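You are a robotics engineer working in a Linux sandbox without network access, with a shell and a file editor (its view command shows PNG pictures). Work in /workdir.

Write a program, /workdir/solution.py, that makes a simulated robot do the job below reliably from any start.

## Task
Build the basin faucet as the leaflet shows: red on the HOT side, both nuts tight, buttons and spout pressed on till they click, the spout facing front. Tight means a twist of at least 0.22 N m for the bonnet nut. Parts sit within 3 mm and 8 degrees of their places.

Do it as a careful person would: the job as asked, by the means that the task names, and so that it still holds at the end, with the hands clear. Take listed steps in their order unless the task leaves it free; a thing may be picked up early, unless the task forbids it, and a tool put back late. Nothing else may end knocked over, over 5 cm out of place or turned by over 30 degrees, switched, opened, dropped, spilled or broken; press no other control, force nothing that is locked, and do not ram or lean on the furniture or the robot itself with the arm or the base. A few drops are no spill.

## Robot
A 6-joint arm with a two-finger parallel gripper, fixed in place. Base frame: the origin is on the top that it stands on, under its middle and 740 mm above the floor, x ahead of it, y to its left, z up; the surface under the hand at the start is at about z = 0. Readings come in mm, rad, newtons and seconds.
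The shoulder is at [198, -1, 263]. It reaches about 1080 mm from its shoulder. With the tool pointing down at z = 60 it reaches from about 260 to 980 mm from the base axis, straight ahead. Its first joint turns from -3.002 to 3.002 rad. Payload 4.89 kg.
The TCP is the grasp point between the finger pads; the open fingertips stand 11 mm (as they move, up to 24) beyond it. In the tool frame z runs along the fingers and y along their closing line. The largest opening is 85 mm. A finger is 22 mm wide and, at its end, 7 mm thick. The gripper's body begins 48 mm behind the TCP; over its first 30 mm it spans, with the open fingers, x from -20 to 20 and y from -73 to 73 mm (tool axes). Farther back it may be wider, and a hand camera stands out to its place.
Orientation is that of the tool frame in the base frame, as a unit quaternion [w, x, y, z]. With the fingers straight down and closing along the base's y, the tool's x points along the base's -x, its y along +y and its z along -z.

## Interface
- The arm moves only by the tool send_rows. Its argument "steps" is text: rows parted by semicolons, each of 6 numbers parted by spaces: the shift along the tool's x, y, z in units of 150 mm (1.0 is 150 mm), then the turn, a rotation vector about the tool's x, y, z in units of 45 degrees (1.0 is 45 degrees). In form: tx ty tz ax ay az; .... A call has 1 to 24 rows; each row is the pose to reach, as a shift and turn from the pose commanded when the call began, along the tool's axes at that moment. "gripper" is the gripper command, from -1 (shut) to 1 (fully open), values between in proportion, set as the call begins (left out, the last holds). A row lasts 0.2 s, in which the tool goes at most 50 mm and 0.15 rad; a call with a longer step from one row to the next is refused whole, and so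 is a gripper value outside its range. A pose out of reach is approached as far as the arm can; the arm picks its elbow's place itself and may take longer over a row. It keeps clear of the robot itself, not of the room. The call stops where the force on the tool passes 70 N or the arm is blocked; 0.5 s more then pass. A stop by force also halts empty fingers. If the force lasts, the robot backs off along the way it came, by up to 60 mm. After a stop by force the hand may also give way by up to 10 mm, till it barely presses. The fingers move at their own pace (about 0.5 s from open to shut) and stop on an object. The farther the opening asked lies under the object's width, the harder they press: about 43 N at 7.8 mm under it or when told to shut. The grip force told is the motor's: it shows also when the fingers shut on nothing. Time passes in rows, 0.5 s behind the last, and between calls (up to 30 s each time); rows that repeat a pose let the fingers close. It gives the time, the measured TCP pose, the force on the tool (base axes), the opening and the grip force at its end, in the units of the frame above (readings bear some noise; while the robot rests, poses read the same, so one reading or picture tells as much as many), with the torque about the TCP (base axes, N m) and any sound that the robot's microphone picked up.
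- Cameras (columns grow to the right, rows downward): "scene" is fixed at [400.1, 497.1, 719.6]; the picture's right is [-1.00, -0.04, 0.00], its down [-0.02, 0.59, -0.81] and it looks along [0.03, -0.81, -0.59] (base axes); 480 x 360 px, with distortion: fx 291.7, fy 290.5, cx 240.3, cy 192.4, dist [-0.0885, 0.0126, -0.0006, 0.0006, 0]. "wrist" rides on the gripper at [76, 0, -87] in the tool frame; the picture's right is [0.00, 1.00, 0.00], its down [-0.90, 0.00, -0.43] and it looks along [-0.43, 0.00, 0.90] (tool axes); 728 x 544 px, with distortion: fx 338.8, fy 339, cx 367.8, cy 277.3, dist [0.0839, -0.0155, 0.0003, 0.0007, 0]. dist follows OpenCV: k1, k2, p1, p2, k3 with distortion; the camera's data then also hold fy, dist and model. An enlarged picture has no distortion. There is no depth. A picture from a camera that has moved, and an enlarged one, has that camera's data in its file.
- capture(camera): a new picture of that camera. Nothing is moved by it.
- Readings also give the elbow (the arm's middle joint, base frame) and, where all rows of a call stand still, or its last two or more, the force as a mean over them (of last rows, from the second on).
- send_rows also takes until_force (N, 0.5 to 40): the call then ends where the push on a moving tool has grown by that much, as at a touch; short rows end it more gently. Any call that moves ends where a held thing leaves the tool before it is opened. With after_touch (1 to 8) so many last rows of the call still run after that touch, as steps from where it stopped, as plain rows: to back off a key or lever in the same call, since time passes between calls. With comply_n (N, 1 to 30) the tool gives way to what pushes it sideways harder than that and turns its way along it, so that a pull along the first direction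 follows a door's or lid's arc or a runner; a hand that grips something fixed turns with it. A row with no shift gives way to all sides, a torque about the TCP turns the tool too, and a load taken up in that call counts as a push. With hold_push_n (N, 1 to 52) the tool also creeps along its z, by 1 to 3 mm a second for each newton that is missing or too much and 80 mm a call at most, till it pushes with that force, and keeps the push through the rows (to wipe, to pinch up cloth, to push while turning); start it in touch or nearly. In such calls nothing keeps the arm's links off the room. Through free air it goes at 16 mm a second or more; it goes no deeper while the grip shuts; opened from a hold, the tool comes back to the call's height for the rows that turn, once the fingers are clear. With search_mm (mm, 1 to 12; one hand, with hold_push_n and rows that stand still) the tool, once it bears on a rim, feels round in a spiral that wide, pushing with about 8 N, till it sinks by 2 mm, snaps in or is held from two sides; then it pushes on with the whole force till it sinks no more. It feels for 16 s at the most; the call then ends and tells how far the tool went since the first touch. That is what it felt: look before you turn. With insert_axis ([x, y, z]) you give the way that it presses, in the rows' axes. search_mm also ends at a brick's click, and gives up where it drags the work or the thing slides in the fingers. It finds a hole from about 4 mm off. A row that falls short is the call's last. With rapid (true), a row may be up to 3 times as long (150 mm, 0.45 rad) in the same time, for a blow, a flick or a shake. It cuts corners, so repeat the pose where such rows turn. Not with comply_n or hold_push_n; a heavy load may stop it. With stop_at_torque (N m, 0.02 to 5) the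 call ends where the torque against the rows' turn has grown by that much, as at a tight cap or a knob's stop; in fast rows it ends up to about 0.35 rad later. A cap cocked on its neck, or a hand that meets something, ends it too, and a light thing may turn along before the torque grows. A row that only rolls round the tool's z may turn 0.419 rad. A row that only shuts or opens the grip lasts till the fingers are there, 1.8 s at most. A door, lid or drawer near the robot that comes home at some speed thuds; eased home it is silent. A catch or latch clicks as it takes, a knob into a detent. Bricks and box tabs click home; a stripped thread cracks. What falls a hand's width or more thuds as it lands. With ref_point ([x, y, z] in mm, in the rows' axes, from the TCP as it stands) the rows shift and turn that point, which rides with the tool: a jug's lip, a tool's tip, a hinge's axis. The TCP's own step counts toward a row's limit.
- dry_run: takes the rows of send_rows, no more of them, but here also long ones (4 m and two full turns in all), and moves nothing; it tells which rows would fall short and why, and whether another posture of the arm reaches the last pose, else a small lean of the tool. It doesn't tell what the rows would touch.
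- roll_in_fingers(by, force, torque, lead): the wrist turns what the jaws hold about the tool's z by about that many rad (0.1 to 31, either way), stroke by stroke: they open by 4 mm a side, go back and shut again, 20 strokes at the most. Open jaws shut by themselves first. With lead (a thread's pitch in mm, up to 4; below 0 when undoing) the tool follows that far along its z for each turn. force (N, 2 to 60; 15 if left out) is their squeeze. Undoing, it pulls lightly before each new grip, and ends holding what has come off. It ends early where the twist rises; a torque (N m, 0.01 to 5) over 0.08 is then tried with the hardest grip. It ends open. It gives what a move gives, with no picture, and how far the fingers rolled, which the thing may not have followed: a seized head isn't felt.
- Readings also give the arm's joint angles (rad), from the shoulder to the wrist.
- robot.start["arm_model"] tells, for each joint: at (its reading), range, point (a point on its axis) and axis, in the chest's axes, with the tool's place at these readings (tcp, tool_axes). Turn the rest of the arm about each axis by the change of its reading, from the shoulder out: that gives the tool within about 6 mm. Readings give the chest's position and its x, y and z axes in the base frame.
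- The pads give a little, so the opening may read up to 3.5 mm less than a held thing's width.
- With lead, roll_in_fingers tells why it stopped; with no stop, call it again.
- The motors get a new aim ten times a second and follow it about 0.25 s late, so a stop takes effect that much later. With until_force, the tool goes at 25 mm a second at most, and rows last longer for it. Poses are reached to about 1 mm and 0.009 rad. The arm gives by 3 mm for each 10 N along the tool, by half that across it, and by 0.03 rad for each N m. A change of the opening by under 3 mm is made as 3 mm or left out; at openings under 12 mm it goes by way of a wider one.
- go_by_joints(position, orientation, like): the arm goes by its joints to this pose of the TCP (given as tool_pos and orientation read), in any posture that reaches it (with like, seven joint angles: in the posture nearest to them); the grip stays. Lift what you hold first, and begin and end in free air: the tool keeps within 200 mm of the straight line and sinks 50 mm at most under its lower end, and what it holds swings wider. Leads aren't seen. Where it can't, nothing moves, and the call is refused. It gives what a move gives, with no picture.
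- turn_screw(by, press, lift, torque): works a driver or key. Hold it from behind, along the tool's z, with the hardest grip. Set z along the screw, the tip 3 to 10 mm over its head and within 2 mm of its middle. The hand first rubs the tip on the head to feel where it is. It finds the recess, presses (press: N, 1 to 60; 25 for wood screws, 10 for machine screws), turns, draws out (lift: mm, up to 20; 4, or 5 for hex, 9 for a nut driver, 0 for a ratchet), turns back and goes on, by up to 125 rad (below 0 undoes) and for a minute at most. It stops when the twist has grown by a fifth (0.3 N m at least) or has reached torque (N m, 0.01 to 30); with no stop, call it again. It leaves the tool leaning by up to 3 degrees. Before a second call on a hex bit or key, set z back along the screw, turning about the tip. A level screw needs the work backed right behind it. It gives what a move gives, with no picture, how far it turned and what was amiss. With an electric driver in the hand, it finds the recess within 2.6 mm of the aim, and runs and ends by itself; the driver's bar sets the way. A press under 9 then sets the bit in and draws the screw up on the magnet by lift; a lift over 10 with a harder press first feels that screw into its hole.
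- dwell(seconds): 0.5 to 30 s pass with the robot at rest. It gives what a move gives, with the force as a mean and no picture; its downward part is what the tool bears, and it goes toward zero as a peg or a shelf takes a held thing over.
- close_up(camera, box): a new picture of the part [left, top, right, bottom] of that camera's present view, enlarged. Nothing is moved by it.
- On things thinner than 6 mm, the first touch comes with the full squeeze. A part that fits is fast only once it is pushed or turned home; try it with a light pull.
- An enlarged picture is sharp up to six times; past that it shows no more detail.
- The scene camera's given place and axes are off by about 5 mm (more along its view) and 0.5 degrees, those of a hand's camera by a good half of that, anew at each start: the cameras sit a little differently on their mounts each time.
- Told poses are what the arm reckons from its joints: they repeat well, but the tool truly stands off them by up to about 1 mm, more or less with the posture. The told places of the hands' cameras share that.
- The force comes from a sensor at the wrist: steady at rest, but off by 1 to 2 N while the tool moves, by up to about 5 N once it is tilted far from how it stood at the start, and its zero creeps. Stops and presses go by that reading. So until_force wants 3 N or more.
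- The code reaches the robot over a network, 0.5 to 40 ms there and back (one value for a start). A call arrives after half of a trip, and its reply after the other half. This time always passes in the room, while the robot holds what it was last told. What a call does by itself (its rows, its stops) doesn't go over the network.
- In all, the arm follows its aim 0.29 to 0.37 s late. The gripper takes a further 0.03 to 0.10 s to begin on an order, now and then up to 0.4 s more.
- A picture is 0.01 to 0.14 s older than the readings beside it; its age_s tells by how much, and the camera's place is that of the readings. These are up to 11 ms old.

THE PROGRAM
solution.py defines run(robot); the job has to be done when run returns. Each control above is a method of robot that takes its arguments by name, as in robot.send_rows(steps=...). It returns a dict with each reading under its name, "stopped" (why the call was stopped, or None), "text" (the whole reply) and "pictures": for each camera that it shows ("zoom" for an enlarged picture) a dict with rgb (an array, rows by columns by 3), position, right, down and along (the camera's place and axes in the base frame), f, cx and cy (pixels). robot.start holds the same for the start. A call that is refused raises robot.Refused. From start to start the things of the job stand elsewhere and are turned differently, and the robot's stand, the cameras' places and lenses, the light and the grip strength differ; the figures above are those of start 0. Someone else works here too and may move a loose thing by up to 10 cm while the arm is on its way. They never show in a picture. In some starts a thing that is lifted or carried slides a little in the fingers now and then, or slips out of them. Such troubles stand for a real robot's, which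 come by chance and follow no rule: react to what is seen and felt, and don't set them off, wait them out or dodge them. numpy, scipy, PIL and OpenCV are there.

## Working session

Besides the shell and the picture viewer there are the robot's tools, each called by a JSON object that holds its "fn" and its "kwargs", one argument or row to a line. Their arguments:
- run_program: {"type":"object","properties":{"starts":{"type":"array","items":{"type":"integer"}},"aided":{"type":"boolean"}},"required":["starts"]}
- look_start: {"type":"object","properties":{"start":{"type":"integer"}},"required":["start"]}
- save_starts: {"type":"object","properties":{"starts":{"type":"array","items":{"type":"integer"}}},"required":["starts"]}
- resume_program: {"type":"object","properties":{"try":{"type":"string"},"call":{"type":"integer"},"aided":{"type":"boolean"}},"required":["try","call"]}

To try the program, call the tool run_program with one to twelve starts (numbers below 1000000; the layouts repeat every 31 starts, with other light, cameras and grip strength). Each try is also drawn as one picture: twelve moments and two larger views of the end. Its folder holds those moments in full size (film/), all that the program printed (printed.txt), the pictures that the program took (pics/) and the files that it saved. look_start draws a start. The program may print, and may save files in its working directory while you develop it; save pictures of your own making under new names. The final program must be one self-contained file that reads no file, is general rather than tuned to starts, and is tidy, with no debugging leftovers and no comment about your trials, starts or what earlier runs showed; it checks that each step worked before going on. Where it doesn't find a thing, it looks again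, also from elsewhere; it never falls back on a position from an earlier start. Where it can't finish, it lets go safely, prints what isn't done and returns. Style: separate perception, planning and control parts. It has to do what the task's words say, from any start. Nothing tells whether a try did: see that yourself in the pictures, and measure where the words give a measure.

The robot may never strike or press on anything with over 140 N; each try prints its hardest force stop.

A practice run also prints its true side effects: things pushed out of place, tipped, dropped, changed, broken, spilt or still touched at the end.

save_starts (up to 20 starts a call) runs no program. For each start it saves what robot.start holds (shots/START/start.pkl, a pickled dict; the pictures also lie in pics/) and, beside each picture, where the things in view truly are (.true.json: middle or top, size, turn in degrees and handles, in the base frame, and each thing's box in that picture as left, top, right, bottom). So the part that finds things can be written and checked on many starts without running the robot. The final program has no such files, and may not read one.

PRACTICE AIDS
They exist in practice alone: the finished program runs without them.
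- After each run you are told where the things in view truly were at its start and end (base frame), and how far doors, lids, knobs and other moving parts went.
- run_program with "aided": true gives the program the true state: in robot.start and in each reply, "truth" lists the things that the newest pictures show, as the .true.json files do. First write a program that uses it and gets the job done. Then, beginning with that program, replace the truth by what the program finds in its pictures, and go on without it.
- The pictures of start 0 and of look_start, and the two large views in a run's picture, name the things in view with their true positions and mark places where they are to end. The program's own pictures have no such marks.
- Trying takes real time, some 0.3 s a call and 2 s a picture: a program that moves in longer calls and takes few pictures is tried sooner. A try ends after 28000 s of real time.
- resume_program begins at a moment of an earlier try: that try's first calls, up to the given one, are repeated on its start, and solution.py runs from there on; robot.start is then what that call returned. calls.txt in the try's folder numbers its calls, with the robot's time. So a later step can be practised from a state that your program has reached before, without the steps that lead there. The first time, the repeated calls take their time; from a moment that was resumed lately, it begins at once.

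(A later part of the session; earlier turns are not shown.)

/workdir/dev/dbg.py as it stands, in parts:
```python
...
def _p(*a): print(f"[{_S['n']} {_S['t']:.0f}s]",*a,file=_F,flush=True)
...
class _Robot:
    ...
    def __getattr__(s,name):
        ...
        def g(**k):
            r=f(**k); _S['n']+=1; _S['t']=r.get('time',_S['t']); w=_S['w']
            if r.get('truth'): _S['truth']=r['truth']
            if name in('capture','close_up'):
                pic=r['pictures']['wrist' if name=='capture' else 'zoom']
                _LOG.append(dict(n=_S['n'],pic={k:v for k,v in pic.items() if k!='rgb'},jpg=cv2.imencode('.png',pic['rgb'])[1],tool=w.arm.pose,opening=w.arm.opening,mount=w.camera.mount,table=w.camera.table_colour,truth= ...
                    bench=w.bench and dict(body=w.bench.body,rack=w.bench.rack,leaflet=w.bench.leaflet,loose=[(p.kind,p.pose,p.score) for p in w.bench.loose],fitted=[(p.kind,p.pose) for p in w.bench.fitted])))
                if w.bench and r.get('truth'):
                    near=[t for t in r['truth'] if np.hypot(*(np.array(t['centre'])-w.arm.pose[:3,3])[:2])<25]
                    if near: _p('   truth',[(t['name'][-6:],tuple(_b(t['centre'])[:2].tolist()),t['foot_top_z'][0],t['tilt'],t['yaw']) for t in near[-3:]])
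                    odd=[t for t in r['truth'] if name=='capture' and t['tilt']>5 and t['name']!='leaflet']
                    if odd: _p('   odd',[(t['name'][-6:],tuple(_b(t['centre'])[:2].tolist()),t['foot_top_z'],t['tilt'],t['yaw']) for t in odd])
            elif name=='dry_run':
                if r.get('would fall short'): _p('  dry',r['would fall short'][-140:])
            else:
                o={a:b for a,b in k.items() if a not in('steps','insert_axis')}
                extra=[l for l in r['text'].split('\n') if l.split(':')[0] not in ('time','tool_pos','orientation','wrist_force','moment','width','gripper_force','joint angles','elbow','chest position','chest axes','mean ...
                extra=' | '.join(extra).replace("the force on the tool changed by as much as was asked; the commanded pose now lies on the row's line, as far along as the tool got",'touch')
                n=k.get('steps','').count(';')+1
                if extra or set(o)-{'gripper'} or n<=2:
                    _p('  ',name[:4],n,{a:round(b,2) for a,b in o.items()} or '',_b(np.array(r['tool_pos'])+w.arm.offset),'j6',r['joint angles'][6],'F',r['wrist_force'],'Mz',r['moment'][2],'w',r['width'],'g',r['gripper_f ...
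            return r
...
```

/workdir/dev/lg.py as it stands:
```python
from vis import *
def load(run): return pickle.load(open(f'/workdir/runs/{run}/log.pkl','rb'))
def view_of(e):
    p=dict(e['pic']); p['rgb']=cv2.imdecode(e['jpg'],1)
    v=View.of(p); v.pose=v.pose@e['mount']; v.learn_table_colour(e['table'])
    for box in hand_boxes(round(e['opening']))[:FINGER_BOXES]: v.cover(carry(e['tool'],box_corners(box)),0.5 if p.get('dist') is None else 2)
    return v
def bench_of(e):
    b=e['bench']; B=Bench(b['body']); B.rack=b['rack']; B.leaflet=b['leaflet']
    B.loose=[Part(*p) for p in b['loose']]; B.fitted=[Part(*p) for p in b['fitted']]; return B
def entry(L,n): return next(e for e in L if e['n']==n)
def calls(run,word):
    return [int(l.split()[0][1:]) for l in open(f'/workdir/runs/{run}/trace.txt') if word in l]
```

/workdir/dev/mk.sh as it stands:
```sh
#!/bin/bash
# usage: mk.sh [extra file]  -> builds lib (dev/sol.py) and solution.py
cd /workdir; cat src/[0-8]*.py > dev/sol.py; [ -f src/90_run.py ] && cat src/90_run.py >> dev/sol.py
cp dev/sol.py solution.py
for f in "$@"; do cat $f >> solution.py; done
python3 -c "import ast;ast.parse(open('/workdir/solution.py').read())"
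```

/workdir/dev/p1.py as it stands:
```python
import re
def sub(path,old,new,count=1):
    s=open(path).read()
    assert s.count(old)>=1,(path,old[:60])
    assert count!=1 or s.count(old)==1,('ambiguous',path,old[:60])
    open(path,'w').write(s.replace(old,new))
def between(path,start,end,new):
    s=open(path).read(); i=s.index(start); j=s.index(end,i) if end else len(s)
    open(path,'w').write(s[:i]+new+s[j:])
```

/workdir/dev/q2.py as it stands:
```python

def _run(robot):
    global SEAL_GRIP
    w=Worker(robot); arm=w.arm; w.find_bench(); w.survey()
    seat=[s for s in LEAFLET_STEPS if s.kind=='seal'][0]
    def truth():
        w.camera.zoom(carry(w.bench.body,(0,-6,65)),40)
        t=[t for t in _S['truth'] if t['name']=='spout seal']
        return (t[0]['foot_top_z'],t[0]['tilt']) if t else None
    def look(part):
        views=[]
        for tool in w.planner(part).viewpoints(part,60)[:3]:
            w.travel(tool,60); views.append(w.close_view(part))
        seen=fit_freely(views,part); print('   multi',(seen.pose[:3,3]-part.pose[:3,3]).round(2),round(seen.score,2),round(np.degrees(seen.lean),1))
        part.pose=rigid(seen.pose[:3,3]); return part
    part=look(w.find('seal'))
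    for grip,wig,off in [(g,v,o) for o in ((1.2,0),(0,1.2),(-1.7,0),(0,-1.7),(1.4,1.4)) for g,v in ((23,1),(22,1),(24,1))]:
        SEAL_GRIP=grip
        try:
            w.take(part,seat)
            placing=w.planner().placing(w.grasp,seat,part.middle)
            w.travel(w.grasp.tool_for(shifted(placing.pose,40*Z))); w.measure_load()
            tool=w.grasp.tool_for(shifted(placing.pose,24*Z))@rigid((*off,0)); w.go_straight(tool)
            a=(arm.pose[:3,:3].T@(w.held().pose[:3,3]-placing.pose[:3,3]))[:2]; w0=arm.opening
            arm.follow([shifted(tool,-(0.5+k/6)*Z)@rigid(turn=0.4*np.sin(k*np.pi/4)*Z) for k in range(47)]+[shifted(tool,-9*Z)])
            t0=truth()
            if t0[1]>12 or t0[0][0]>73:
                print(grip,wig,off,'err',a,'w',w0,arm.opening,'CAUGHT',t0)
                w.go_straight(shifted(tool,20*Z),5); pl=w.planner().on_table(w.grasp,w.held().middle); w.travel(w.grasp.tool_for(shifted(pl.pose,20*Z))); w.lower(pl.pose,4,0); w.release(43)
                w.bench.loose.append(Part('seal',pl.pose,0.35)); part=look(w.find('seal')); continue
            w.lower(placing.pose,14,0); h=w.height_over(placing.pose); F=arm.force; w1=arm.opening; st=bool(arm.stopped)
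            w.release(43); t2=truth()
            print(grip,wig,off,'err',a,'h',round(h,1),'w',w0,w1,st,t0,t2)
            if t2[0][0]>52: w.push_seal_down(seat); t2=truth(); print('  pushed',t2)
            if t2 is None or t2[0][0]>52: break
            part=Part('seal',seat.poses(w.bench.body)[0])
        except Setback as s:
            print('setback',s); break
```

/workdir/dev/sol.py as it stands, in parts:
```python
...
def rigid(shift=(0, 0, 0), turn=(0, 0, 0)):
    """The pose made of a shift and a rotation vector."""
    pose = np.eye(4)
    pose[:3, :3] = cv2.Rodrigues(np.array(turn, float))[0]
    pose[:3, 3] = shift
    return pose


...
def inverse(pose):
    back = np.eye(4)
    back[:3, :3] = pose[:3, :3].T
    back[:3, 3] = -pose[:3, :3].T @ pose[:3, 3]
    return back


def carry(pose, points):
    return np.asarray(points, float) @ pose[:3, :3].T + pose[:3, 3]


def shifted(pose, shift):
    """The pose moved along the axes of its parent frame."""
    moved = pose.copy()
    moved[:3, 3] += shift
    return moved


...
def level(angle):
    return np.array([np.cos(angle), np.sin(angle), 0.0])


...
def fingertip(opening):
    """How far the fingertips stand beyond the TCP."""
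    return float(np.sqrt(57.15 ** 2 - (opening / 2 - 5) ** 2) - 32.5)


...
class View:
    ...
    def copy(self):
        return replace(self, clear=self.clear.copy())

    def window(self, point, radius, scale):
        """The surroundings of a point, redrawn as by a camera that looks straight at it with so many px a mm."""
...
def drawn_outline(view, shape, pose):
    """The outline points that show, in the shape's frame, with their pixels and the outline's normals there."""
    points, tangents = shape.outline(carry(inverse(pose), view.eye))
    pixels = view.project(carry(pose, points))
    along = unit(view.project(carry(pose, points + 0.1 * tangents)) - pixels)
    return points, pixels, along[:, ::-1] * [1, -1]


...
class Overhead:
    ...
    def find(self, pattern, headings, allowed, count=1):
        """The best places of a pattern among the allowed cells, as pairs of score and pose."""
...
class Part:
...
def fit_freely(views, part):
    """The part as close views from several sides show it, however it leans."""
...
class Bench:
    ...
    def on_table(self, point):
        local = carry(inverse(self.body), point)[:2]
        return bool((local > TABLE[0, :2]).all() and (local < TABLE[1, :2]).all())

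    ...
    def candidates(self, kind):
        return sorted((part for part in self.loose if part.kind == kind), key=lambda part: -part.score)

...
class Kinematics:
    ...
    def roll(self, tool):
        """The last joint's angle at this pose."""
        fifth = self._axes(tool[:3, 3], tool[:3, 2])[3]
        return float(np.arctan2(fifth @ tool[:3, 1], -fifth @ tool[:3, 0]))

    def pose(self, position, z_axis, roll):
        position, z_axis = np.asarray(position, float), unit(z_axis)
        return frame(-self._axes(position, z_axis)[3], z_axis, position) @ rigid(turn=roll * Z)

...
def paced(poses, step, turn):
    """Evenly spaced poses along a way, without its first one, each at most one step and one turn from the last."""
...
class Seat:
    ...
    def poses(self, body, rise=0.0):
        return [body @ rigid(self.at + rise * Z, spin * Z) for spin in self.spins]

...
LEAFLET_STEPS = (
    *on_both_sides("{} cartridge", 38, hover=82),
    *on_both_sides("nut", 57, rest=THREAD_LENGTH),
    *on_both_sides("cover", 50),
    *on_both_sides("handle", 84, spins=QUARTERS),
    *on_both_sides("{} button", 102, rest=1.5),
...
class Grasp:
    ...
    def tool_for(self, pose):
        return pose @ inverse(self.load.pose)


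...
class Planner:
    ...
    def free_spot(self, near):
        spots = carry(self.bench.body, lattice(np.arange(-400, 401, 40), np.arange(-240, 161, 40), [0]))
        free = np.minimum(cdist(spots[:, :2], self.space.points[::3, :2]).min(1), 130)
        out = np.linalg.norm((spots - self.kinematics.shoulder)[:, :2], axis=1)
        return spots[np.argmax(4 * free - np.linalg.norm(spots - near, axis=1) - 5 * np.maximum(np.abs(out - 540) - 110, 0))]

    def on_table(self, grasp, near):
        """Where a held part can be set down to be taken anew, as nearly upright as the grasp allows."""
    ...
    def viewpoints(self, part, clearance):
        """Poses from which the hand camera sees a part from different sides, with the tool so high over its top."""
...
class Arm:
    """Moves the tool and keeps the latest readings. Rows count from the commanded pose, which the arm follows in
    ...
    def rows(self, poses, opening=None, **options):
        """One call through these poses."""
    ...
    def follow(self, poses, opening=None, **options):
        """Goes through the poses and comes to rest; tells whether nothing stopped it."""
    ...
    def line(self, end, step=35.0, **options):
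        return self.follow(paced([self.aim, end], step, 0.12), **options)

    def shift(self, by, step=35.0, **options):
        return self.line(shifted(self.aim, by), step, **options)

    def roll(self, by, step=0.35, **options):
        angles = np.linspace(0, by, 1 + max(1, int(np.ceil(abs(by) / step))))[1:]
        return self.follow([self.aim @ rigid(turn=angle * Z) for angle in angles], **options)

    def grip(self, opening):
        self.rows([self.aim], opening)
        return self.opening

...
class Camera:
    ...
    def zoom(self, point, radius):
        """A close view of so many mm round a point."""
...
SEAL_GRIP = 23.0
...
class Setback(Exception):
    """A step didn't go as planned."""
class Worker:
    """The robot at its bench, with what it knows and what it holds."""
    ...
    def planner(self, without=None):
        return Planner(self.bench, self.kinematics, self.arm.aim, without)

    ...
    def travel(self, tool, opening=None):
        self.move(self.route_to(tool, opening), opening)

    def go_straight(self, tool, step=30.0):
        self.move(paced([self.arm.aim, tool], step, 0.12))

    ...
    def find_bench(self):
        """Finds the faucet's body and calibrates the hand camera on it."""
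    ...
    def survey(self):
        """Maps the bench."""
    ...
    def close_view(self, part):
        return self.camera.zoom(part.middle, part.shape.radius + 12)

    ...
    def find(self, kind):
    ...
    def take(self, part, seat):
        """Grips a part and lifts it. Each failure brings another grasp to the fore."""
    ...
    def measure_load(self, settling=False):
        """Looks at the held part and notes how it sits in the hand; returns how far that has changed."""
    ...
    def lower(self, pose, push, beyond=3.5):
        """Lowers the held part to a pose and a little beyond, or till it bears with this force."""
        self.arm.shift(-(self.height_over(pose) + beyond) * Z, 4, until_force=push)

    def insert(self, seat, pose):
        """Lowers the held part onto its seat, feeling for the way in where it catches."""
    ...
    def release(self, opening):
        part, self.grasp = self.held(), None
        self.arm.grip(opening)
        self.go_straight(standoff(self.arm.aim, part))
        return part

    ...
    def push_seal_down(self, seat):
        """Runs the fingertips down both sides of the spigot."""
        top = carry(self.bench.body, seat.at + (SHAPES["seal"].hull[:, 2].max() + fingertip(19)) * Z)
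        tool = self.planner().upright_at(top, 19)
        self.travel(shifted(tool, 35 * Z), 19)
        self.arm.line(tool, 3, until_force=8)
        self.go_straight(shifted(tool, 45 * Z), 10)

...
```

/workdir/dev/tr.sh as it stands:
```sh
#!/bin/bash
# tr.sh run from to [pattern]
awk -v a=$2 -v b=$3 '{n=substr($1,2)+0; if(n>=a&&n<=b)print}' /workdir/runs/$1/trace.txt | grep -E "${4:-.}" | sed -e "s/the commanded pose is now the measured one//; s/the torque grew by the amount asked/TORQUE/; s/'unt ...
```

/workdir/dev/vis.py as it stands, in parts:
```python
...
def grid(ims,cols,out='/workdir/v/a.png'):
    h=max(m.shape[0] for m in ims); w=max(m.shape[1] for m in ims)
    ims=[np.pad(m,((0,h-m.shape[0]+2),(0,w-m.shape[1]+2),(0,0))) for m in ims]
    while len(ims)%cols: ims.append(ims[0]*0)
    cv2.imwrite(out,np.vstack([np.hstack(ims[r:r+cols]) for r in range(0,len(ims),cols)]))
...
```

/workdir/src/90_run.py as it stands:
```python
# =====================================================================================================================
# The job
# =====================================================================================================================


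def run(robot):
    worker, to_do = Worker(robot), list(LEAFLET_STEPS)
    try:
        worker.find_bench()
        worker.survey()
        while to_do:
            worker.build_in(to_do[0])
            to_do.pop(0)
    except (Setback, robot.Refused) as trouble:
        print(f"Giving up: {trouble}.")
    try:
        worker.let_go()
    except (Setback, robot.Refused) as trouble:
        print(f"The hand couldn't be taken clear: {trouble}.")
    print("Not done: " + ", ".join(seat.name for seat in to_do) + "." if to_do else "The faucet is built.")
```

```bash
cd /workdir/dev && cat vis.py && cat > t7.py <<'E'
from lg import *
L=load('023_start4'); ims=[]
vs=[view_of(entry(L,n)) for n in (28,30,32)]
B=bench_of(entry(L,28)); p=B.candidates('seal')[0]
s=fit_freely(vs,p); print(s.pose[:3,3],s.score)
for n in (28,30,40):
    v=view_of(entry(L,n)); w=v.window(s.middle,19,12)
    ims.append(np.clip(w.rgb*1.5,0,255).astype(np.uint8)[...,::-1].copy())
for n in (28,30,40):
    v=view_of(entry(L,n)); w=v.window(s.middle,19,12); im=np.clip(w.rgb*1.5,0,255).astype(np.uint8)[...,::-1].copy()
    for q in drawn_outline(w,s.shape,s.pose)[1]: cv2.circle(im,tuple(q.round().astype(int)),1,(0,0,255),-1)
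    ims.append(im)
cv2.imwrite('/workdir/v/a.png',np.vstack([np.hstack(ims[:3]),np.hstack(ims[3:])]))
E
python3 t7.py
```

```text
import sys,pickle,time,json,glob; sys.path.insert(0,'/workdir/dev')
from sol import *
np.set_printoptions(suppress=True,linewidth=200,precision=3)
def toolpose(r):
    w,x,y,z=r['orientation']; return rigid(r['tool_pos'],Rotation.from_quat([x,y,z,w]).as_rotvec())
def draw(view,items,gain=1.0):
    m=np.ascontiguousarray(np.clip(view.rgb*gain*(0.5+0.5*view.clear[...,None]),0,255).astype(np.uint8)[:,:,::-1])
    for it in items:
        shape,pose=it[:2]; col=it[2] if len(it)>2 else (255,0,255)
        _,px,_=drawn_outline(view,shape,pose)
        for p in px: cv2.circle(m,tuple(np.round(p*16).astype(int)),10,col,-1,cv2.LINE_AA,4)
    return m
def grid(ims,cols,out='/workdir/v/a.png'):
    h=max(m.shape[0] for m in ims); w=max(m.shape[1] for m in ims)
    ims=[np.pad(m,((0,h-m.shape[0]+2),(0,w-m.shape[1]+2),(0,0))) for m in ims]
    while len(ims)%cols: ims.append(ims[0]*0)
    cv2.imwrite(out,np.vstack([np.hstack(ims[r:r+cols]) for r in range(0,len(ims),cols)]))
def label(m,t): cv2.putText(m,t,(2,12),0,0.42,(0,0,0),3);cv2.putText(m,t,(2,12),0,0.42,(0,255,255),1); return m
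DEF=np.array([-0.13,-0.26,4.9])
[ 846.802 -212.891    1.449] 0.9847376346588135
```

View /workdir/v/a.png

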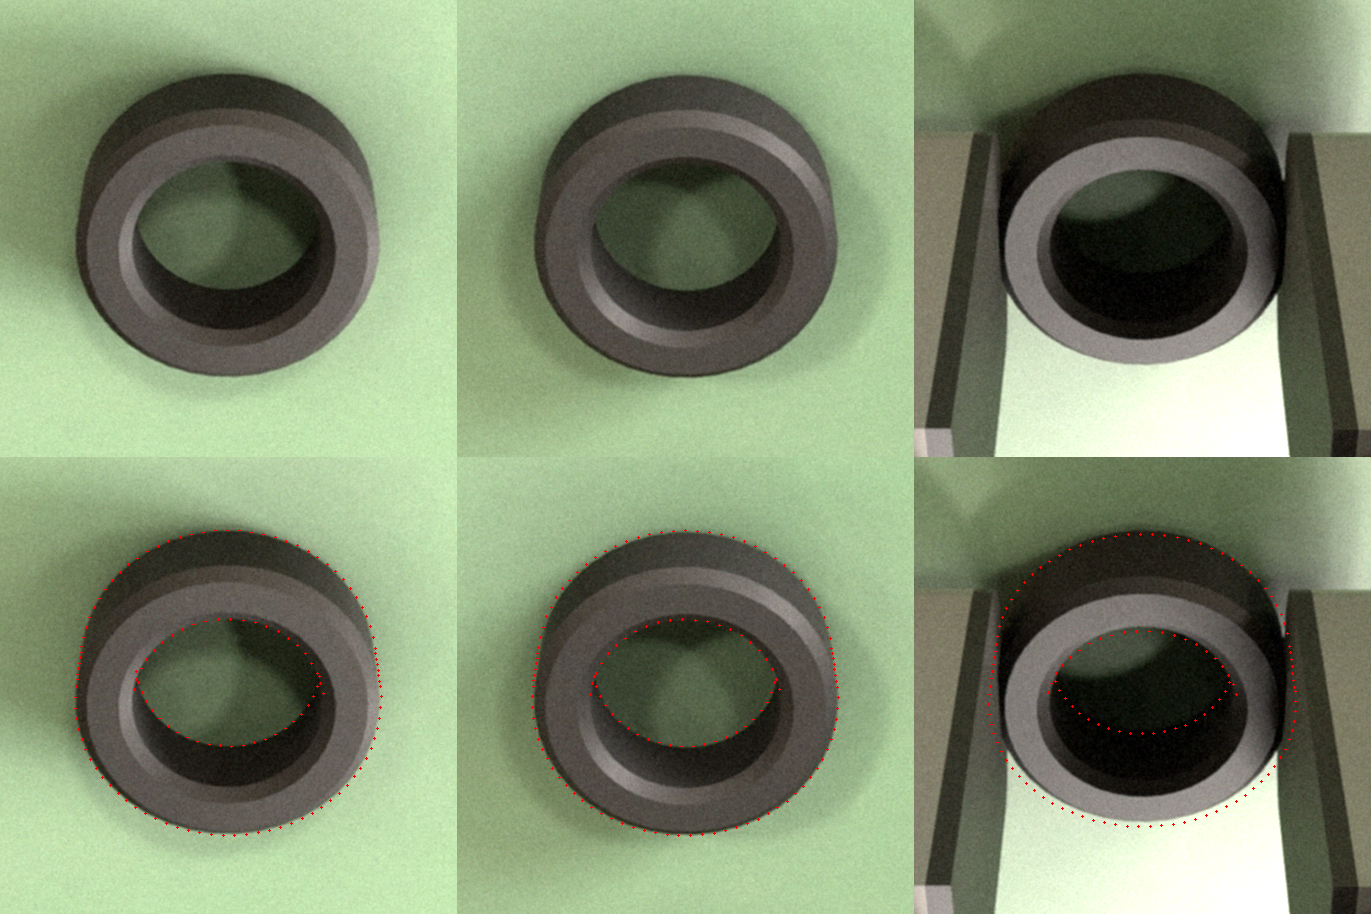

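```bash
cd /workdir && sed -n 36,44p runs/023_start4/calls.txt | cut -c1-330; grep -h -A1 "send 1 {'gripper': -0.4" runs/01[78]*/trace.txt runs/02[12]*/trace.txt | grep send | sed 's/  */ /g' | cut -c1-130 | head -40
```

```text
36 74.3 s send_rows
37 76.5 s send_rows
38 77.5 s send_rows
39 78.5 s send_rows
40 78.5 s close_up
41 80.0 s send_rows
42 84.0 s send_rows
43 84.0 s close_up
44 85.3 s send_rows
[336 509s] send 1 {'gripper': -0.47} [-362.2 248.4 28.2] j6 -0.424 F [-0.3, -0.3, -1.2] Mz 0.02 w 21.8 g 2.7 
[357 541s] send 1 {'gripper': -0.47} [-157. -200. 28.4] j6 -1.602 F [0.0, 0.3, 0.1] Mz 0.01 w 23.1 g 0.9 
[469 708s] send 1 {'gripper': -0.47} [-121.8 -78.3 25.9] j6 -0.241 F [-0.1, -0.4, 1.4] Mz 0.02 w 21.1 g 3.2 
[384 578s] send 1 {'gripper': -0.47} [-330.5 -175.2 26.3] j6 0.115 F [0.4, -0.8, -0.8] Mz -0.02 w 22.7 g 1.9 
[407 681s] send 1 {'gripper': -0.46} [-168.2 86.9 26.2] j6 0.122 F [-0.8, -0.3, 0.7] Mz -0.01 w 23.1 g 1.1 
[457 698s] send 1 {'gripper': -0.46} [-153.9 130.2 28. ] j6 -1.031 F [-0.9, -0.4, 0.2] Mz 0.04 w 23.2 g 1.4 
[480 729s] send 1 {'gripper': -0.46} [-119.1 -198.8 27.9] j6 -2.419 F [0.3, 0.3, 1.1] Mz 0.02 w 23.5 g 1.2 
[560 850s] send 1 {'gripper': -0.46} [ -75.8 -170.1 26.6] j6 0.129 F [-0.2, -0.1, 2.1] Mz 0.03 w 23.1 g 1.4 
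[350 524s] send 1 {'gripper': -0.46} [-167.2 -181.1 26.7] j6 1.019 F [-0.3, 0.2, 1.0] Mz 0.0 w 22.0 g 2.6 
[351 525s] send 1 {'gripper': -0.32} [-167.2 -181.1 26.6] j6 1.019 F [-0.3, -0.3, 0.1] Mz 0.0 w 28.8 g 0.2 
[352 526s] send 1 {'gripper': -0.44} [-167.2 -181.1 26.7] j6 1.019 F [0.2, -0.1, 0.5] Mz 0.0 w 24.0 g 0.7 
[353 527s] send 1 {'gripper': -0.32} [-167.2 -181.1 26.7] j6 1.019 F [-0.3, -0.1, -0.1] Mz 0.01 w 28.8 g 0.0 
[354 528s] send 1 {'gripper': -0.46} [-167.2 -181.1 26.8] j6 1.019 F [0.0, 0.1, 0.4] Mz 0.01 w 23.5 g 0.8 
[357 519s] send 1 {'gripper': -0.46} [-298.5 -48.1 25.7] j6 -0.164 F [-0.1, -0.9, 0.8] Mz 0.01 w 23.2 g 1.8 
[334 484s] send 1 {'gripper': -0.46} [-428.8 -2.7 28.5] j6 -2.763 F [-0.3, -1.0, -0.5] Mz 0.02 w 23.2 g 1.3 
[352 505s] send 1 {'gripper': -0.46} [-158.6 -201. 24.1] j6 -2.66 F [0.0, -1.2, 1.7] Mz 0.0 w 23.6 g 2.0 
[33 71s] send 1 {'gripper': -0.44} [-153.5 130.8 27.9] j6 -0.761 F [-1.5, -0.3, 0.8] Mz 0.06 w 24.5 g 1.0 
[34 71s] send 1 {'gripper': -0.44} [-330.6 -174.8 26.4] j6 0.375 F [0.7, 0.1, 0.3] Mz 0.02 w 24.3 g 0.8 
[51 90s] send 1 {'gripper': -0.46} [-0.4 -6.2 76.7] j6 0.48 F [0.4, 0.2, 0.6] Mz 0.02 w 25.0 g 4.9 
[52 91s] send 1 {'gripper': -0.32} [-0.4 -6.2 76.7] j6 0.48 F [0.9, 0.4, 0.7] Mz 0.02 w 29.1 g 0.0 
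[53 92s] send 1 {'gripper': -0.48} [-0.3 -6.2 77. ] j6 0.48 F [0.7, 0.4, 0.5] Mz 0.02 w 25.0 g 8.4 
[54 93s] send 1 {'gripper': -0.32} [-0.3 -6.2 76.9] j6 0.48 F [1.0, 0.4, 0.6] Mz 0.02 w 29.1 g 0.1 
[74 112s] send 1 {'gripper': -0.44} [-0.2 -6.1 76.4] j6 0.48 F [0.6, 0.0, 0.1] Mz 0.03 w 24.3 g 1.6 
[33 73s] send 1 {'gripper': -0.46} [-297.7 -47. 26.2] j6 0.358 F [0.1, -0.2, 0.8] Mz 0.01 w 23.5 g 1.3 
[82 129s] send 1 {'gripper': -0.46} [ 0.8 -4.1 76.5] j6 1.37 F [0.2, 0.1, 0.2] Mz 0.0 w 24.8 g 6.5 
[83 130s] send 1 {'gripper': -0.32} [ 0.8 -4.1 76.4] j6 1.37 F [0.1, -0.2, 0.1] Mz 0.0 w 29.5 g 0.1 
[84 131s] send 1 {'gripper': -0.48} [ 0.9 -4.2 76.6] j6 1.37 F [0.2, -0.1, 0.1] Mz 0.0 w 24.8 g 11.0 
[85 132s] send 1 {'gripper': -0.32} [ 0.9 -4.2 76.5] j6 1.37 F [0.1, 0.0, 0.1] Mz 0.01 w 29.2 g 0.0 
[34 70s] send 1 {'gripper': -0.46} [-331.3 -174.8 26.5] j6 0.377 F [-0.4, 0.1, 0.1] Mz 0.0 w 23.7 g 0.5 
[51 88s] send 1 {'gripper': -0.46} [-0.2 -6.3 76.7] j6 0.48 F [1.1, 0.1, -0.1] Mz 0.01 w 24.3 g 3.1 
[52 89s] send 1 {'gripper': -0.32} [-0.2 -6.3 76.6] j6 0.48 F [0.7, -0.2, 0.2] Mz 0.01 w 29.1 g 0.1 
[53 90s] send 1 {'gripper': -0.48} [-0.2 -6.3 76.6] j6 0.48 F [0.3, 0.1, 0.1] Mz 0.0 w 24.3 g 5.6 
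[54 91s] send 1 {'gripper': -0.32} [-0.2 -6.3 76.6] j6 0.48 F [0.8, 0.2, 0.4] Mz 0.0 w 29.1 g 0.0 
[76 118s] send 1 {'gripper': -0.44} [ 0.5 -5.3 76.7] j6 1.525 F [0.3, 0.2, 0.0] Mz 0.0 w 25.0 g 3.9 
[77 119s] send 1 {'gripper': -0.29} [ 0.5 -5.3 76.6] j6 1.525 F [0.5, -0.1, -0.1] Mz 0.0 w 29.4 g 0.0 
[78 121s] send 1 {'gripper': -0.45} [ 0.5 -5.3 76.6] j6 1.525 F [-0.1, 0.2, 0.3] Mz 0.0 w 25.0 g 6.3 
[79 122s] send 1 {'gripper': -0.29} [ 0.5 -5.2 76.6] j6 1.525 F [0.3, 0.2, 0.2] Mz 0.01 w 30.4 g 0.0 
[80 123s] send 1 {'gripper': -0.47} [ 0.5 -5.3 76.6] j6 1.525 F [0.1, 0.4, 0.0] Mz 0.0 w 25.0 g 6.5 
[81 124s] send 1 {'gripper': -0.29} [ 0.5 -5.3 76.5] j6 1.525 F [0.0, 0.2, 0.0] Mz 0.01 w 30.4 g 0.1 
[82 125s] send 1 {'gripper': -0.48} [ 0.5 -5.3 76.6] j6 1.525 F [0.4, 0.2, 0.0] Mz 0.01 w 25.0 g 8.9 
```

```bash
cd /workdir && python3 - <<'E'
import sys; sys.path.insert(0,'dev')
from p1 import *
sub('dev/q2.py',"""            print('setback',s); break""","""            print('setback',s); w.grasp=None; arm.grip(43); arm.shift(40*Z); part=look(w.find('seal'))""")
sub('dev/q2.py',"((1.2,0),(0,1.2),(-1.7,0),(0,-1.7),(1.4,1.4)) for g,v in ((23,1),(22,1),(24,1))","((0,0),(1.2,0),(0,1.2),(-1.2,0),(0,-1.2),(-1.8,0),(0,-1.8),(1.4,1.4)) for g,v in ((23,1),(22.2,1))")
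sub('dev/q2.py',"            t0=truth()\n","            t0=truth()\n            if t0 is None or t0[0][0]<10: raise Setback('not lifted')\n")
sub('dev/q2.py',"Part('seal',pl.pose,0.35))","Part('seal',pl.pose,0.35)); arm.shift(30*Z)")
sub('dev/q2.py',"            w.take(part,seat)\n","            Arm.pinch=lambda a,o,f=_pinch,p=part: f(a,o) if p.pose[2,3]<20 else (a.grip(o+6),a.grip(o))[1]\n            w.take(part,seat)\n")
sub('dev/q2.py',"def _run(robot):","_pinch=Arm.pinch\ndef _run(robot):")
E
dev/mk.sh dev/dbg.py dev/q2.py
```

```text
(no output)
```

{"fn": "run_program", "kwargs": {
  "starts": [7,4],
  "aided": true
}}

```text
start 7: the program ran to its end; ended at 334 s after 184 calls; force stops 0; side effects: none; picture: runs/024_start7/film.png
truly, at the start (base frame, mm): valve cartridge middle [813.0, -169.0, 37.0], turned -164.0 degrees; trim cover middle [518.0, -86.0, 17.0], turned 45.0 degrees; cross handle middle [253.0, -316.0, 9.0], turned -171.0 degrees; valve cartridge middle [835.0, -439.0, 37.0], turned -3.0 degrees; trim cover middle [343.0, -266.0, 17.0], turned 129.0 degrees; cross handle middle [278.0, -141.0, 9.0], turned -83.0 degrees; spout seal middle [881.0, 14.0, 5.0], turned 174.0 degrees; lift rod middle [725.0, -292.0, 63.0], turned 156.0 degrees; bonnet nut middle [689.0, -26.0, 7.0], turned -7.0 degrees; index button middle [420.0, -276.0, 8.0], turned 106.0 degrees; bonnet nut middle [731.0, -109.0, 7.0], turned -131.0 degrees; index button middle [478.0, -250.0, 8.0], turned -161.0 degrees; swan spout middle [659.0, -308.0, 98.0], turned -24.0 degrees; valve rack middle [749.0, -302.0, 22.0], turned 156.0 degrees; leaflet middle [526.0, -504.0, 133.0], turned 179.0 degrees
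truly, at the end (base frame, mm): valve cartridge middle [813.0, -169.0, 37.0], turned -164.0 degrees; trim cover middle [518.0, -86.0, 17.0], turned 45.0 degrees; cross handle middle [253.0, -316.0, 9.0], turned -171.0 degrees; valve cartridge middle [835.0, -439.0, 37.0], turned -3.0 degrees; trim cover middle [343.0, -266.0, 17.0], turned 129.0 degrees; cross handle middle [278.0, -141.0, 9.0], turned -83.0 degrees; spout seal middle [552.0, -155.0, 77.0], turned -47.0 degrees; lift rod middle [725.0, -292.0, 63.0], turned 156.0 degrees; bonnet nut middle [689.0, -26.0, 7.0], turned -7.0 degrees; index button middle [420.0, -276.0, 8.0], turned 106.0 degrees; bonnet nut middle [731.0, -109.0, 7.0], turned -131.0 degrees; swan spout middle [659.0, -308.0, 98.0], turned -24.0 degrees; leaflet middle [526.0, -504.0, 133.0], turned 179.0 degrees
   multi [-0.18  0.28  0.91] 1.0 0.3
23 1 (0, 0) err [-0.25 -0.28] h 0.1 w 23.7 24.3 False ([68.0, 78.0], 4) ([50.0, 59.0], 0)
22.2 1 (0, 0) err [-0.68  0.33] h -0.2 w 25.0 25.0 False ([70.0, 79.0], 0) ([50.0, 59.0], 0)
23 1 (1.2, 0) err [1.35 0.22] h 0.2 w 24.3 24.0 False ([67.0, 83.0], 10) ([50.0, 59.0], 0)
22.2 1 (1.2, 0) err [1.24 0.28] w 25.0 24.0 CAUGHT ([68.0, 85.0], 14)
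   multi [-0.16  0.07  0.92] 0.99 0.3
23 1 (0, 1.2) err [0.07 0.81] w 23.7 25.3 CAUGHT ([67.0, 88.0], 25)
setback the arm stopped on its way (stopped in row 4: the held thing left the tool; the commanded pose is now the measured one)
rm.shift(40*Z); part=look(w.find('seal'))
                                                                               ~~~~~~^^^^^^^^
  File "solution.py", line 1808, in find
    self.search(kind, near)
    ~~~~~~~~~~~^^^^^^^^^^^^
  File "solution.py", line 2117, in g
    t=_time.process_time(); r=f(*a,**k); t=_time.process_time()-t
                              ~^^^^^^^^
  File "solution.py", line 1774, in search
    raise Setback(f"no {kind} was found")
<run_path>.Setback: no seal was found

start 4: the program ran to its end; ended at 326 s after 140 calls; force stops 0; side effects: none; picture: runs/024_start4/film.png
truly, at the start (base frame, mm): valve cartridge middle [601.0, -350.0, 37.0], turned 47.0 degrees; trim cover middle [513.0, -423.0, 17.0], turned 150.0 degrees; cross handle middle [398.0, -419.0, 9.0], turned 87.0 degrees; valve cartridge middle [603.0, -106.0, 37.0], turned -141.0 degrees; trim cover middle [469.0, -334.0, 17.0], turned 37.0 degrees; cross handle middle [195.0, -240.0, 9.0], turned -84.0 degrees; spout seal middle [847.0, -213.0, 5.0], turned -27.0 degrees; lift rod middle [781.0, -336.0, 63.0], turned 179.0 degrees; bonnet nut middle [760.0, -219.0, 7.0], turned 28.0 degrees; index button middle [208.0, -442.0, 8.0], turned 130.0 degrees; bonnet nut middle [793.0, -103.0, 7.0], turned -2.0 degrees; index button middle [388.0, -282.0, 8.0], turned -8.0 degrees; swan spout middle [726.0, -376.0, 98.0], turned -2.0 degrees; leaflet middle [576.0, -596.0, 133.0], turned 178.0 degrees
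truly, at the end (base frame, mm): valve cartridge middle [601.0, -350.0, 37.0], turned 47.0 degrees; trim cover middle [513.0, -423.0, 17.0], turned 150.0 degrees; cross handle middle [398.0, -419.0, 9.0], turned 87.0 degrees; valve cartridge middle [603.0, -106.0, 37.0], turned -141.0 degrees; trim cover middle [469.0, -334.0, 17.0], turned 37.0 degrees; cross handle middle [195.0, -240.0, 9.0], turned -84.0 degrees; spout seal middle [549.0, -256.0, 77.0], turned 5.0 degrees; lift rod middle [781.0, -336.0, 63.0], turned 179.0 degrees; bonnet nut middle [760.0, -219.0, 7.0], turned 28.0 degrees; index button middle [208.0, -442.0, 8.0], turned 130.0 degrees; bonnet nut middle [793.0, -103.0, 7.0], turned -2.0 degrees; index button middle [388.0, -282.0, 8.0], turned -8.0 degrees; swan spout middle [726.0, -376.0, 98.0], turned -2.0 degrees; leaflet middle [576.0, -596.0, 133.0], turned 178.0 degrees
   multi [-0.51  0.62  1.74] 0.92 0.4
23 1 (0, 0) err [0.59 0.15] w 23.5 24.0 CAUGHT ([65.0, 89.0], 28)
setback no seal was found
rm.shift(40*Z); part=look(w.find('seal'))
                                                                               ~~~~~~^^^^^^^^
  File "solution.py", line 1808, in find
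    self.search(kind, near)
    ~~~~~~~~~~~^^^^^^^^^^^^
  File "solution.py", line 2117, in g
    t=_time.process_time(); r=f(*a,**k); t=_time.process_time()-t
                              ~^^^^^^^^
  File "solution.py", line 1774, in search
    raise Setback(f"no {kind} was found")
<run_path>.Setback: no seal was found
```

```bash
cd /workdir && cat > dev/q2.py <<'E'

def _run(robot):
    global SEAL_GRIP
    w=Worker(robot); arm=w.arm; w.find_bench(); w.survey()
    seat=[s for s in LEAFLET_STEPS if s.kind=='seal'][0]
    def truth():
        w.camera.zoom(carry(w.bench.body,(0,-6,65)),40)
        t=[t for t in _S['truth'] if t['name']=='spout seal']
        return (t[0]['foot_top_z'],t[0]['tilt']) if t else None
    def look(part):
        views=[]
        for tool in w.planner(part).viewpoints(part,60)[:3]:
            w.travel(tool,60); views.append(w.close_view(part))
        seen=fit_freely(views,part); _p('   multi',(seen.pose[:3,3]-part.pose[:3,3]).round(2),round(seen.score,2),round(np.degrees(seen.lean),1))
        part.pose=rigid(seen.pose[:3,3]); return part
    spot=w.planner().free_spot(w.bench.body[:3,3])
    for off,how in [(o,v) for o in ((1.2,0),(0,1.2),(-1.2,0),(0,-1.2),(1.3,1.3)) for v in ('wiggle','hook')]:
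        try:
            part=look(w.find('seal')); w.take(part,seat)
            placing=w.planner().placing(w.grasp,seat,part.middle)
            w.travel(w.grasp.tool_for(shifted(placing.pose,40*Z))); w.measure_load()
            tool=w.grasp.tool_for(shifted(placing.pose,24*Z))@rigid((*off,0)); w.go_straight(shifted(tool,6*Z))
            w0=arm.opening; ring=tool@w.grasp.load.pose; way=-tool[:3,0]
            if how=='wiggle':
                arm.follow([shifted(tool,1.8*level(k*np.pi/4)-(k/16)*Z) for k in range(95)]+[shifted(tool,-9*Z)])
            else:
                pivot=rigid(ring[:3,3]); axis=np.cross(way,Z)
                def at(tilt,along,up): return shifted(pivot@rigid(turn=np.radians(tilt)*axis)@inverse(pivot)@tool,along*way+up*Z)
                ps=[at(18,-5,8),at(18,-5,-1.5),at(18,1.5,-2),at(0,1.5,-5),at(0,0,-9)]
                arm.follow(paced([arm.aim]+ps,0.8,0.03))
            t0=truth()
            if t0 is None or t0[0][0]<10: raise Setback('not lifted')
            print(how,off,'w',w0,arm.opening,t0,'CAUGHT' if t0[1]>12 or t0[0][0]>73 else '')
            arm.grip(28); arm.grip(20); g=arm.opening; arm.line(shifted(tool,20*Z),3); t1=truth()
            if t1[0][0]<80: print('  stays',g,t1); break
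            pl=w.planner().on_table(w.grasp,spot); w.travel(w.grasp.tool_for(shifted(pl.pose,20*Z))); w.lower(pl.pose,4,0); w.release(43)
            w.bench.loose.append(Part('seal',pl.pose,0.35)); arm.shift(30*Z)
        except Setback as s:
            print('setback',s); w.grasp=None; arm.grip(43); arm.shift(40*Z)
E
dev/mk.sh dev/dbg.py dev/q2.py
```

```text
(no output)
```

{"fn": "run_program", "kwargs": {
  "starts": [7,4],
  "aided": true
}}

```text
start 7: the program ran to its end; ended at 111 s after 55 calls; force stops 0; side effects: none; picture: runs/025_start7/film.png
truly, at the start (base frame, mm): valve cartridge middle [813.0, -169.0, 37.0], turned -164.0 degrees; trim cover middle [518.0, -86.0, 17.0], turned 45.0 degrees; cross handle middle [253.0, -316.0, 9.0], turned -171.0 degrees; valve cartridge middle [835.0, -439.0, 37.0], turned -3.0 degrees; trim cover middle [343.0, -266.0, 17.0], turned 129.0 degrees; cross handle middle [278.0, -141.0, 9.0], turned -83.0 degrees; spout seal middle [881.0, 14.0, 5.0], turned 174.0 degrees; lift rod middle [725.0, -292.0, 63.0], turned 156.0 degrees; bonnet nut middle [689.0, -26.0, 7.0], turned -7.0 degrees; index button middle [420.0, -276.0, 8.0], turned 106.0 degrees; bonnet nut middle [731.0, -109.0, 7.0], turned -131.0 degrees; index button middle [478.0, -250.0, 8.0], turned -161.0 degrees; swan spout middle [659.0, -308.0, 98.0], turned -24.0 degrees; valve rack middle [749.0, -302.0, 22.0], turned 156.0 degrees; leaflet middle [526.0, -504.0, 133.0], turned 179.0 degrees
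truly, at the end (base frame, mm): valve cartridge middle [813.0, -169.0, 37.0], turned -164.0 degrees; trim cover middle [518.0, -86.0, 17.0], turned 45.0 degrees; cross handle middle [253.0, -316.0, 9.0], turned -171.0 degrees; valve cartridge middle [835.0, -439.0, 37.0], turned -3.0 degrees; trim cover middle [343.0, -266.0, 17.0], turned 129.0 degrees; cross handle middle [278.0, -141.0, 9.0], turned -83.0 degrees; spout seal middle [552.0, -155.0, 77.0], turned 152.0 degrees; bonnet nut middle [689.0, -26.0, 7.0], turned -7.0 degrees; bonnet nut middle [731.0, -109.0, 7.0], turned -131.0 degrees; index button middle [478.0, -250.0, 8.0], turned -161.0 degrees; swan spout middle [659.0, -308.0, 98.0], turned -24.0 degrees; valve rack middle [749.0, -302.0, 22.0], turned 156.0 degrees; leaflet middle [526.0, -504.0, 133.0], turned 179.0 degrees
wiggle (1.2, 0) w 23.7 23.0 ([67.0, 88.0], 27) CAUGHT
  stays 22.1 ([67.0, 88.0], 28)

start 4: the program ran to its end; ended at 111 s after 54 calls; force stops 0; side effects: none; picture: runs/025_start4/film.png
truly, at the start (base frame, mm): valve cartridge middle [601.0, -350.0, 37.0], turned 47.0 degrees; trim cover middle [513.0, -423.0, 17.0], turned 150.0 degrees; cross handle middle [398.0, -419.0, 9.0], turned 87.0 degrees; valve cartridge middle [603.0, -106.0, 37.0], turned -141.0 degrees; trim cover middle [469.0, -334.0, 17.0], turned 37.0 degrees; cross handle middle [195.0, -240.0, 9.0], turned -84.0 degrees; spout seal middle [847.0, -213.0, 5.0], turned -27.0 degrees; lift rod middle [781.0, -336.0, 63.0], turned 179.0 degrees; bonnet nut middle [760.0, -219.0, 7.0], turned 28.0 degrees; index button middle [208.0, -442.0, 8.0], turned 130.0 degrees; bonnet nut middle [793.0, -103.0, 7.0], turned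 -2.0 degrees; index button middle [388.0, -282.0, 8.0], turned -8.0 degrees; swan spout middle [726.0, -376.0, 98.0], turned -2.0 degrees; leaflet middle [576.0, -596.0, 133.0], turned 178.0 degrees
truly, at the end (base frame, mm): 
wiggle (1.2, 0) w 23.5 23.2 ([79.0, 89.0], 2) CAUGHT
  stays 20.0 ([79.0, 89.0], 2)
```

```bash
cd /workdir/dev && W=150 ./tr.sh 025_start7 40 60 | grep -v bench; W=150 ./tr.sh 025_start4 40 60 | grep -v bench; python3 - <<'E'
from lg import *
ims=[]
for run in ('025_start7','025_start4'):
    L=load(run)
    for e in L[-2:]:
        v=view_of(e); w=v.window(carry(e['bench']['body'],(0,-6,78)),26,8)
        ims.append(np.clip(w.rgb*1.5,0,255).astype(np.uint8)[...,::-1].copy())
L=load('018_start0')
for n in (435,437,440,418):
    e=entry(L,n);v=view_of(e); w=v.window(carry(e['bench']['body'],(0,-6,78)),26,8)
    ims.append(np.clip(w.rgb*1.5,0,255).astype(np.uint8)[...,::-1].copy())
grid(ims,4)
E
```

```text
[40 78s] send 1 {g: -0.46} [-330.7 -175.6 27.1] j6 1.684 F [-0.5, 0.6, 0.7] Mz 0.02 w 23.7 g 0.9 
[40 78s] pinch <<run_path>.Arm object at 0x7fc5a7f8b230> 23.00 -> 23.70 
[41 78s] truth [('t seal', (-331.2, -174.6), 0.0, 0, 175.0)]
[41 78s] fit_in_hand -> seal@[-330.9 -174.8 0.7] lean0.0 q0.81 
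[41 78s] measure_load -> 0.32 
[44 83s] truth [('t seal', (-0.6, -5.9), 95.0, 0, 160.0)]
[44 83s] fit_in_hand -> seal@[ 0.1 -6.4 95.6] lean0.2 q0.80 
[44 83s] measure_load -> 0.38 
[45 84s] send 2 [ -0.9 -7.5 111.8] j6 1.527 F [-0.5, 0.1, 0.2] Mz 0.03 w 23.7 g 0.6 
[50 107s] send 1 [-0.8 -7.2 99.8] j6 1.525 F [-0.1, -1.2, 7.1] Mz 0.0 w 23.0 g 0.8 
[51 107s] truth [('t seal', (-2.6, -4.9), 67.0, 27, 151.0)]
[52 108s] send 1 {g: -0.34} [-0.8 -7.2 99.9] j6 1.525 F [0.5, 0.0, 0.1] Mz 0.0 w 28.5 g 0.1 
[53 109s] send 1 {g: -0.53} [ -0.7 -7.1 100.8] j6 1.525 F [-0.9, 0.5, 3.5] Mz 0.03 w 22.1 g 6.8 
[54 111s] send 10 [ -0.5 -7.3 109. ] j6 1.532 F [0.8, 0.5, -0.2] Mz -0.01 w 19.5 g 0.1 stopped in row 5: the held thing left the tool; 
[55 111s] truth [('t seal', (-2.6, -4.9), 67.0, 28, 152.0)]
[40 77s] truth [('t seal', (-297.5, -47.1), 0.0, 0, -27.0)]
[40 77s] fit_in_hand -> seal@[-297.3 -46.9 1.7] lean0.1 q0.81 
[40 77s] measure_load -> 0.61 
[43 83s] truth [('t seal', (-0.5, -7.2), 92.0, 0, 32.0)]
[43 83s] fit_in_hand -> seal@[ 0. -5.8 95.3] lean0.2 q0.50 
[43 83s] fit_slipped -> seal@[-0.6 -9.2 90.7] lean1.6 q0.99 
[43 83s] measure_load -> 8.44 
[44 84s] send 2 [ 0.6 -3.6 116.8] j6 -2.023 F [0.1, -0.2, 0.1] Mz 0.0 w 23.5 g 1.7 
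[49 106s] send 1 [ 1. -2.9 101.8] j6 -2.025 F [-0.1, -0.1, 0.5] Mz 0.0 w 23.2 g 0.0 
[51 108s] send 1 {g: -0.34} [ 1. -2.9 101.8] j6 -2.025 F [0.0, -0.3, 0.6] Mz 0.0 w 28.0 g 0.1 
[52 108s] send 1 {g: -0.53} [ 1. -2.9 101.8] j6 -2.025 F [0.1, -0.3, 0.3] Mz 0.0 w 20.0 g 0.0 
```

View /workdir/v/a.png

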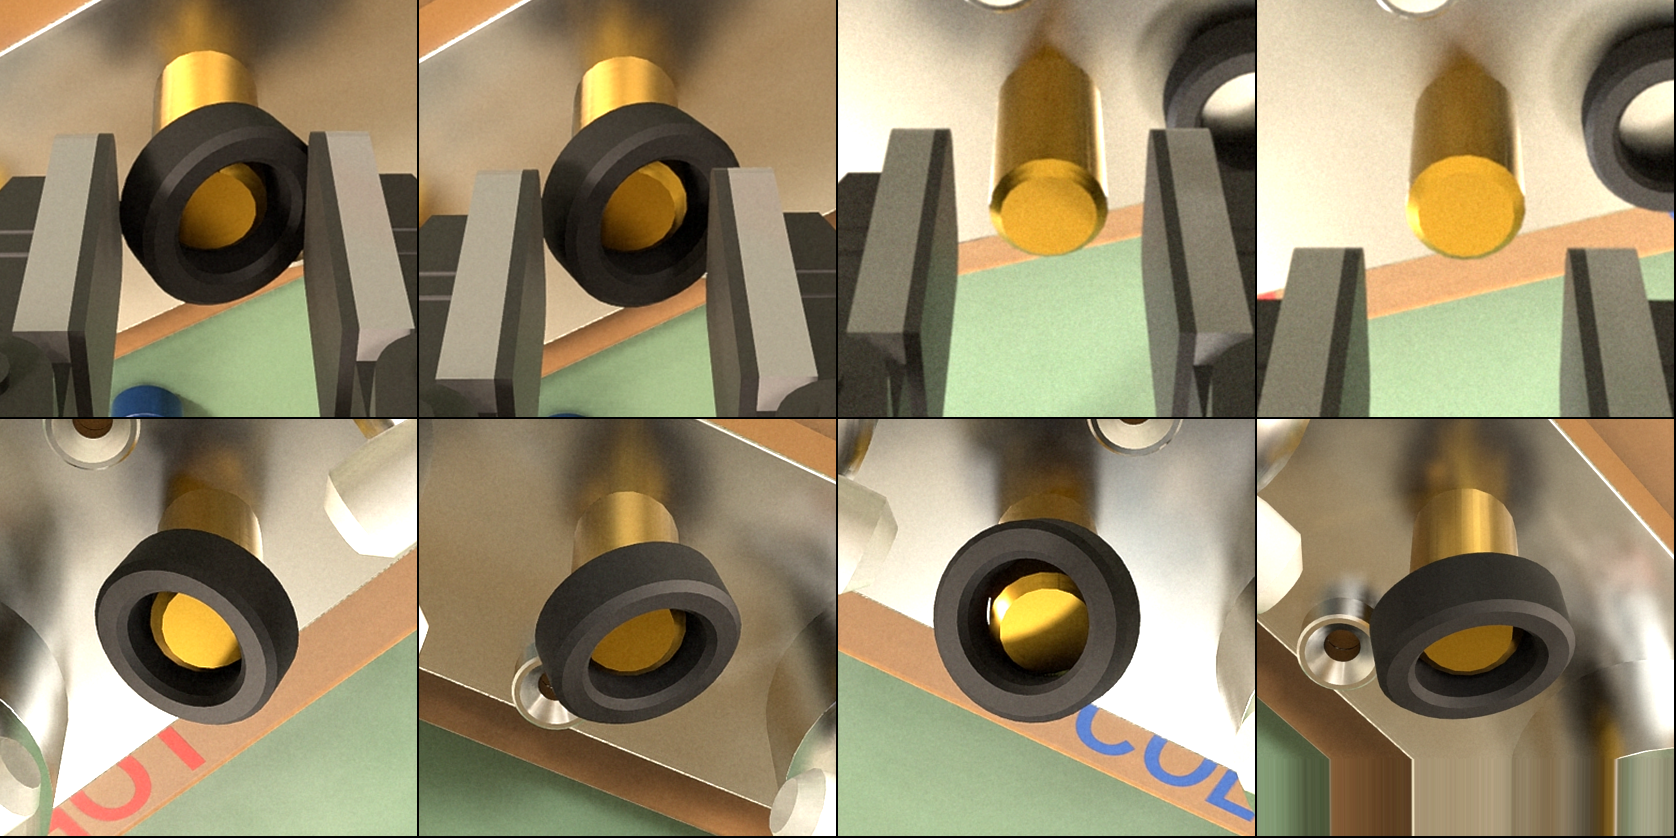

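```bash
cd /workdir && cat > dev/q2.py <<'E'

def _run(robot):
    w=Worker(robot); arm=w.arm; w.find_bench(); w.survey()
    seat=[s for s in LEAFLET_STEPS if s.kind=='seal'][0]
    def truth():
        _S['truth']=[]; w.camera.zoom(carry(w.bench.body,(0,-6,70)),50)
        t=[t for t in _S['truth'] if t['name']=='spout seal']
        return (t[0]['foot_top_z'],t[0]['tilt']) if t else ([0,0],0)
    part=w.find('seal')
    _pinch=Arm.pinch
    for off in ((1.5,0),(0,1.3),(-1.5,0),(0,-1.3),(1.3,1.3),(-1.3,1.3),(2.2,0),(0,2.2),(-1.3,-1.3),(3,0)):
        try:
            Arm.pinch=lambda a,o,p=part: _pinch(a,o) if p.pose[2,3]<20 else (a.grip(o+6),a.grip(o))[1]
            w.take(part,seat)
            placing=w.planner().placing(w.grasp,seat,part.middle)
            w.travel(w.grasp.tool_for(shifted(placing.pose,40*Z))); w.measure_load()
            tool=w.grasp.tool_for(shifted(placing.pose,24*Z))@rigid((*off,0)); w.go_straight(tool)
            arm.line(shifted(tool,-9*Z),3); w.release(43); t=truth(); print(off,t)
            for k in range(3):
                if t[0][1]<83: break
                top=w.kinematics.pose(carry(w.bench.body,(0,-6,92+fingertip(0))),-Z,w.kinematics.roll(arm.aim))
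                arm.grip(0); w.go_straight(top); arm.shift(-13*Z,2,until_force=5); z0=arm.pose[2,3]-fingertip(0); a=arm.aim
                arm.rows([shifted(a,3*level(i*np.pi/4)) for i in range(22)]+[a,a],hold_push_n=10+8*k); z1=arm.pose[2,3]-fingertip(0); F=arm.force
                w.go_straight(shifted(top,10*Z)); arm.grip(43); t=truth(); print('  rub',round(z0,1),round(z1,1),F,t)
            if t[0][0]>52: w.push_seal_down(seat); t=truth(); print('  pushed',t)
            if t[0][0]>52 or t[0][1]>60: break
            part=Part('seal',seat.poses(w.bench.body)[0])
        except Setback as s:
            print('setback',s); w.grasp=None; arm.grip(43); arm.shift(40*Z); part=w.find('seal')
E
dev/mk.sh dev/dbg.py dev/q2.py
```

```text
(no output)
```

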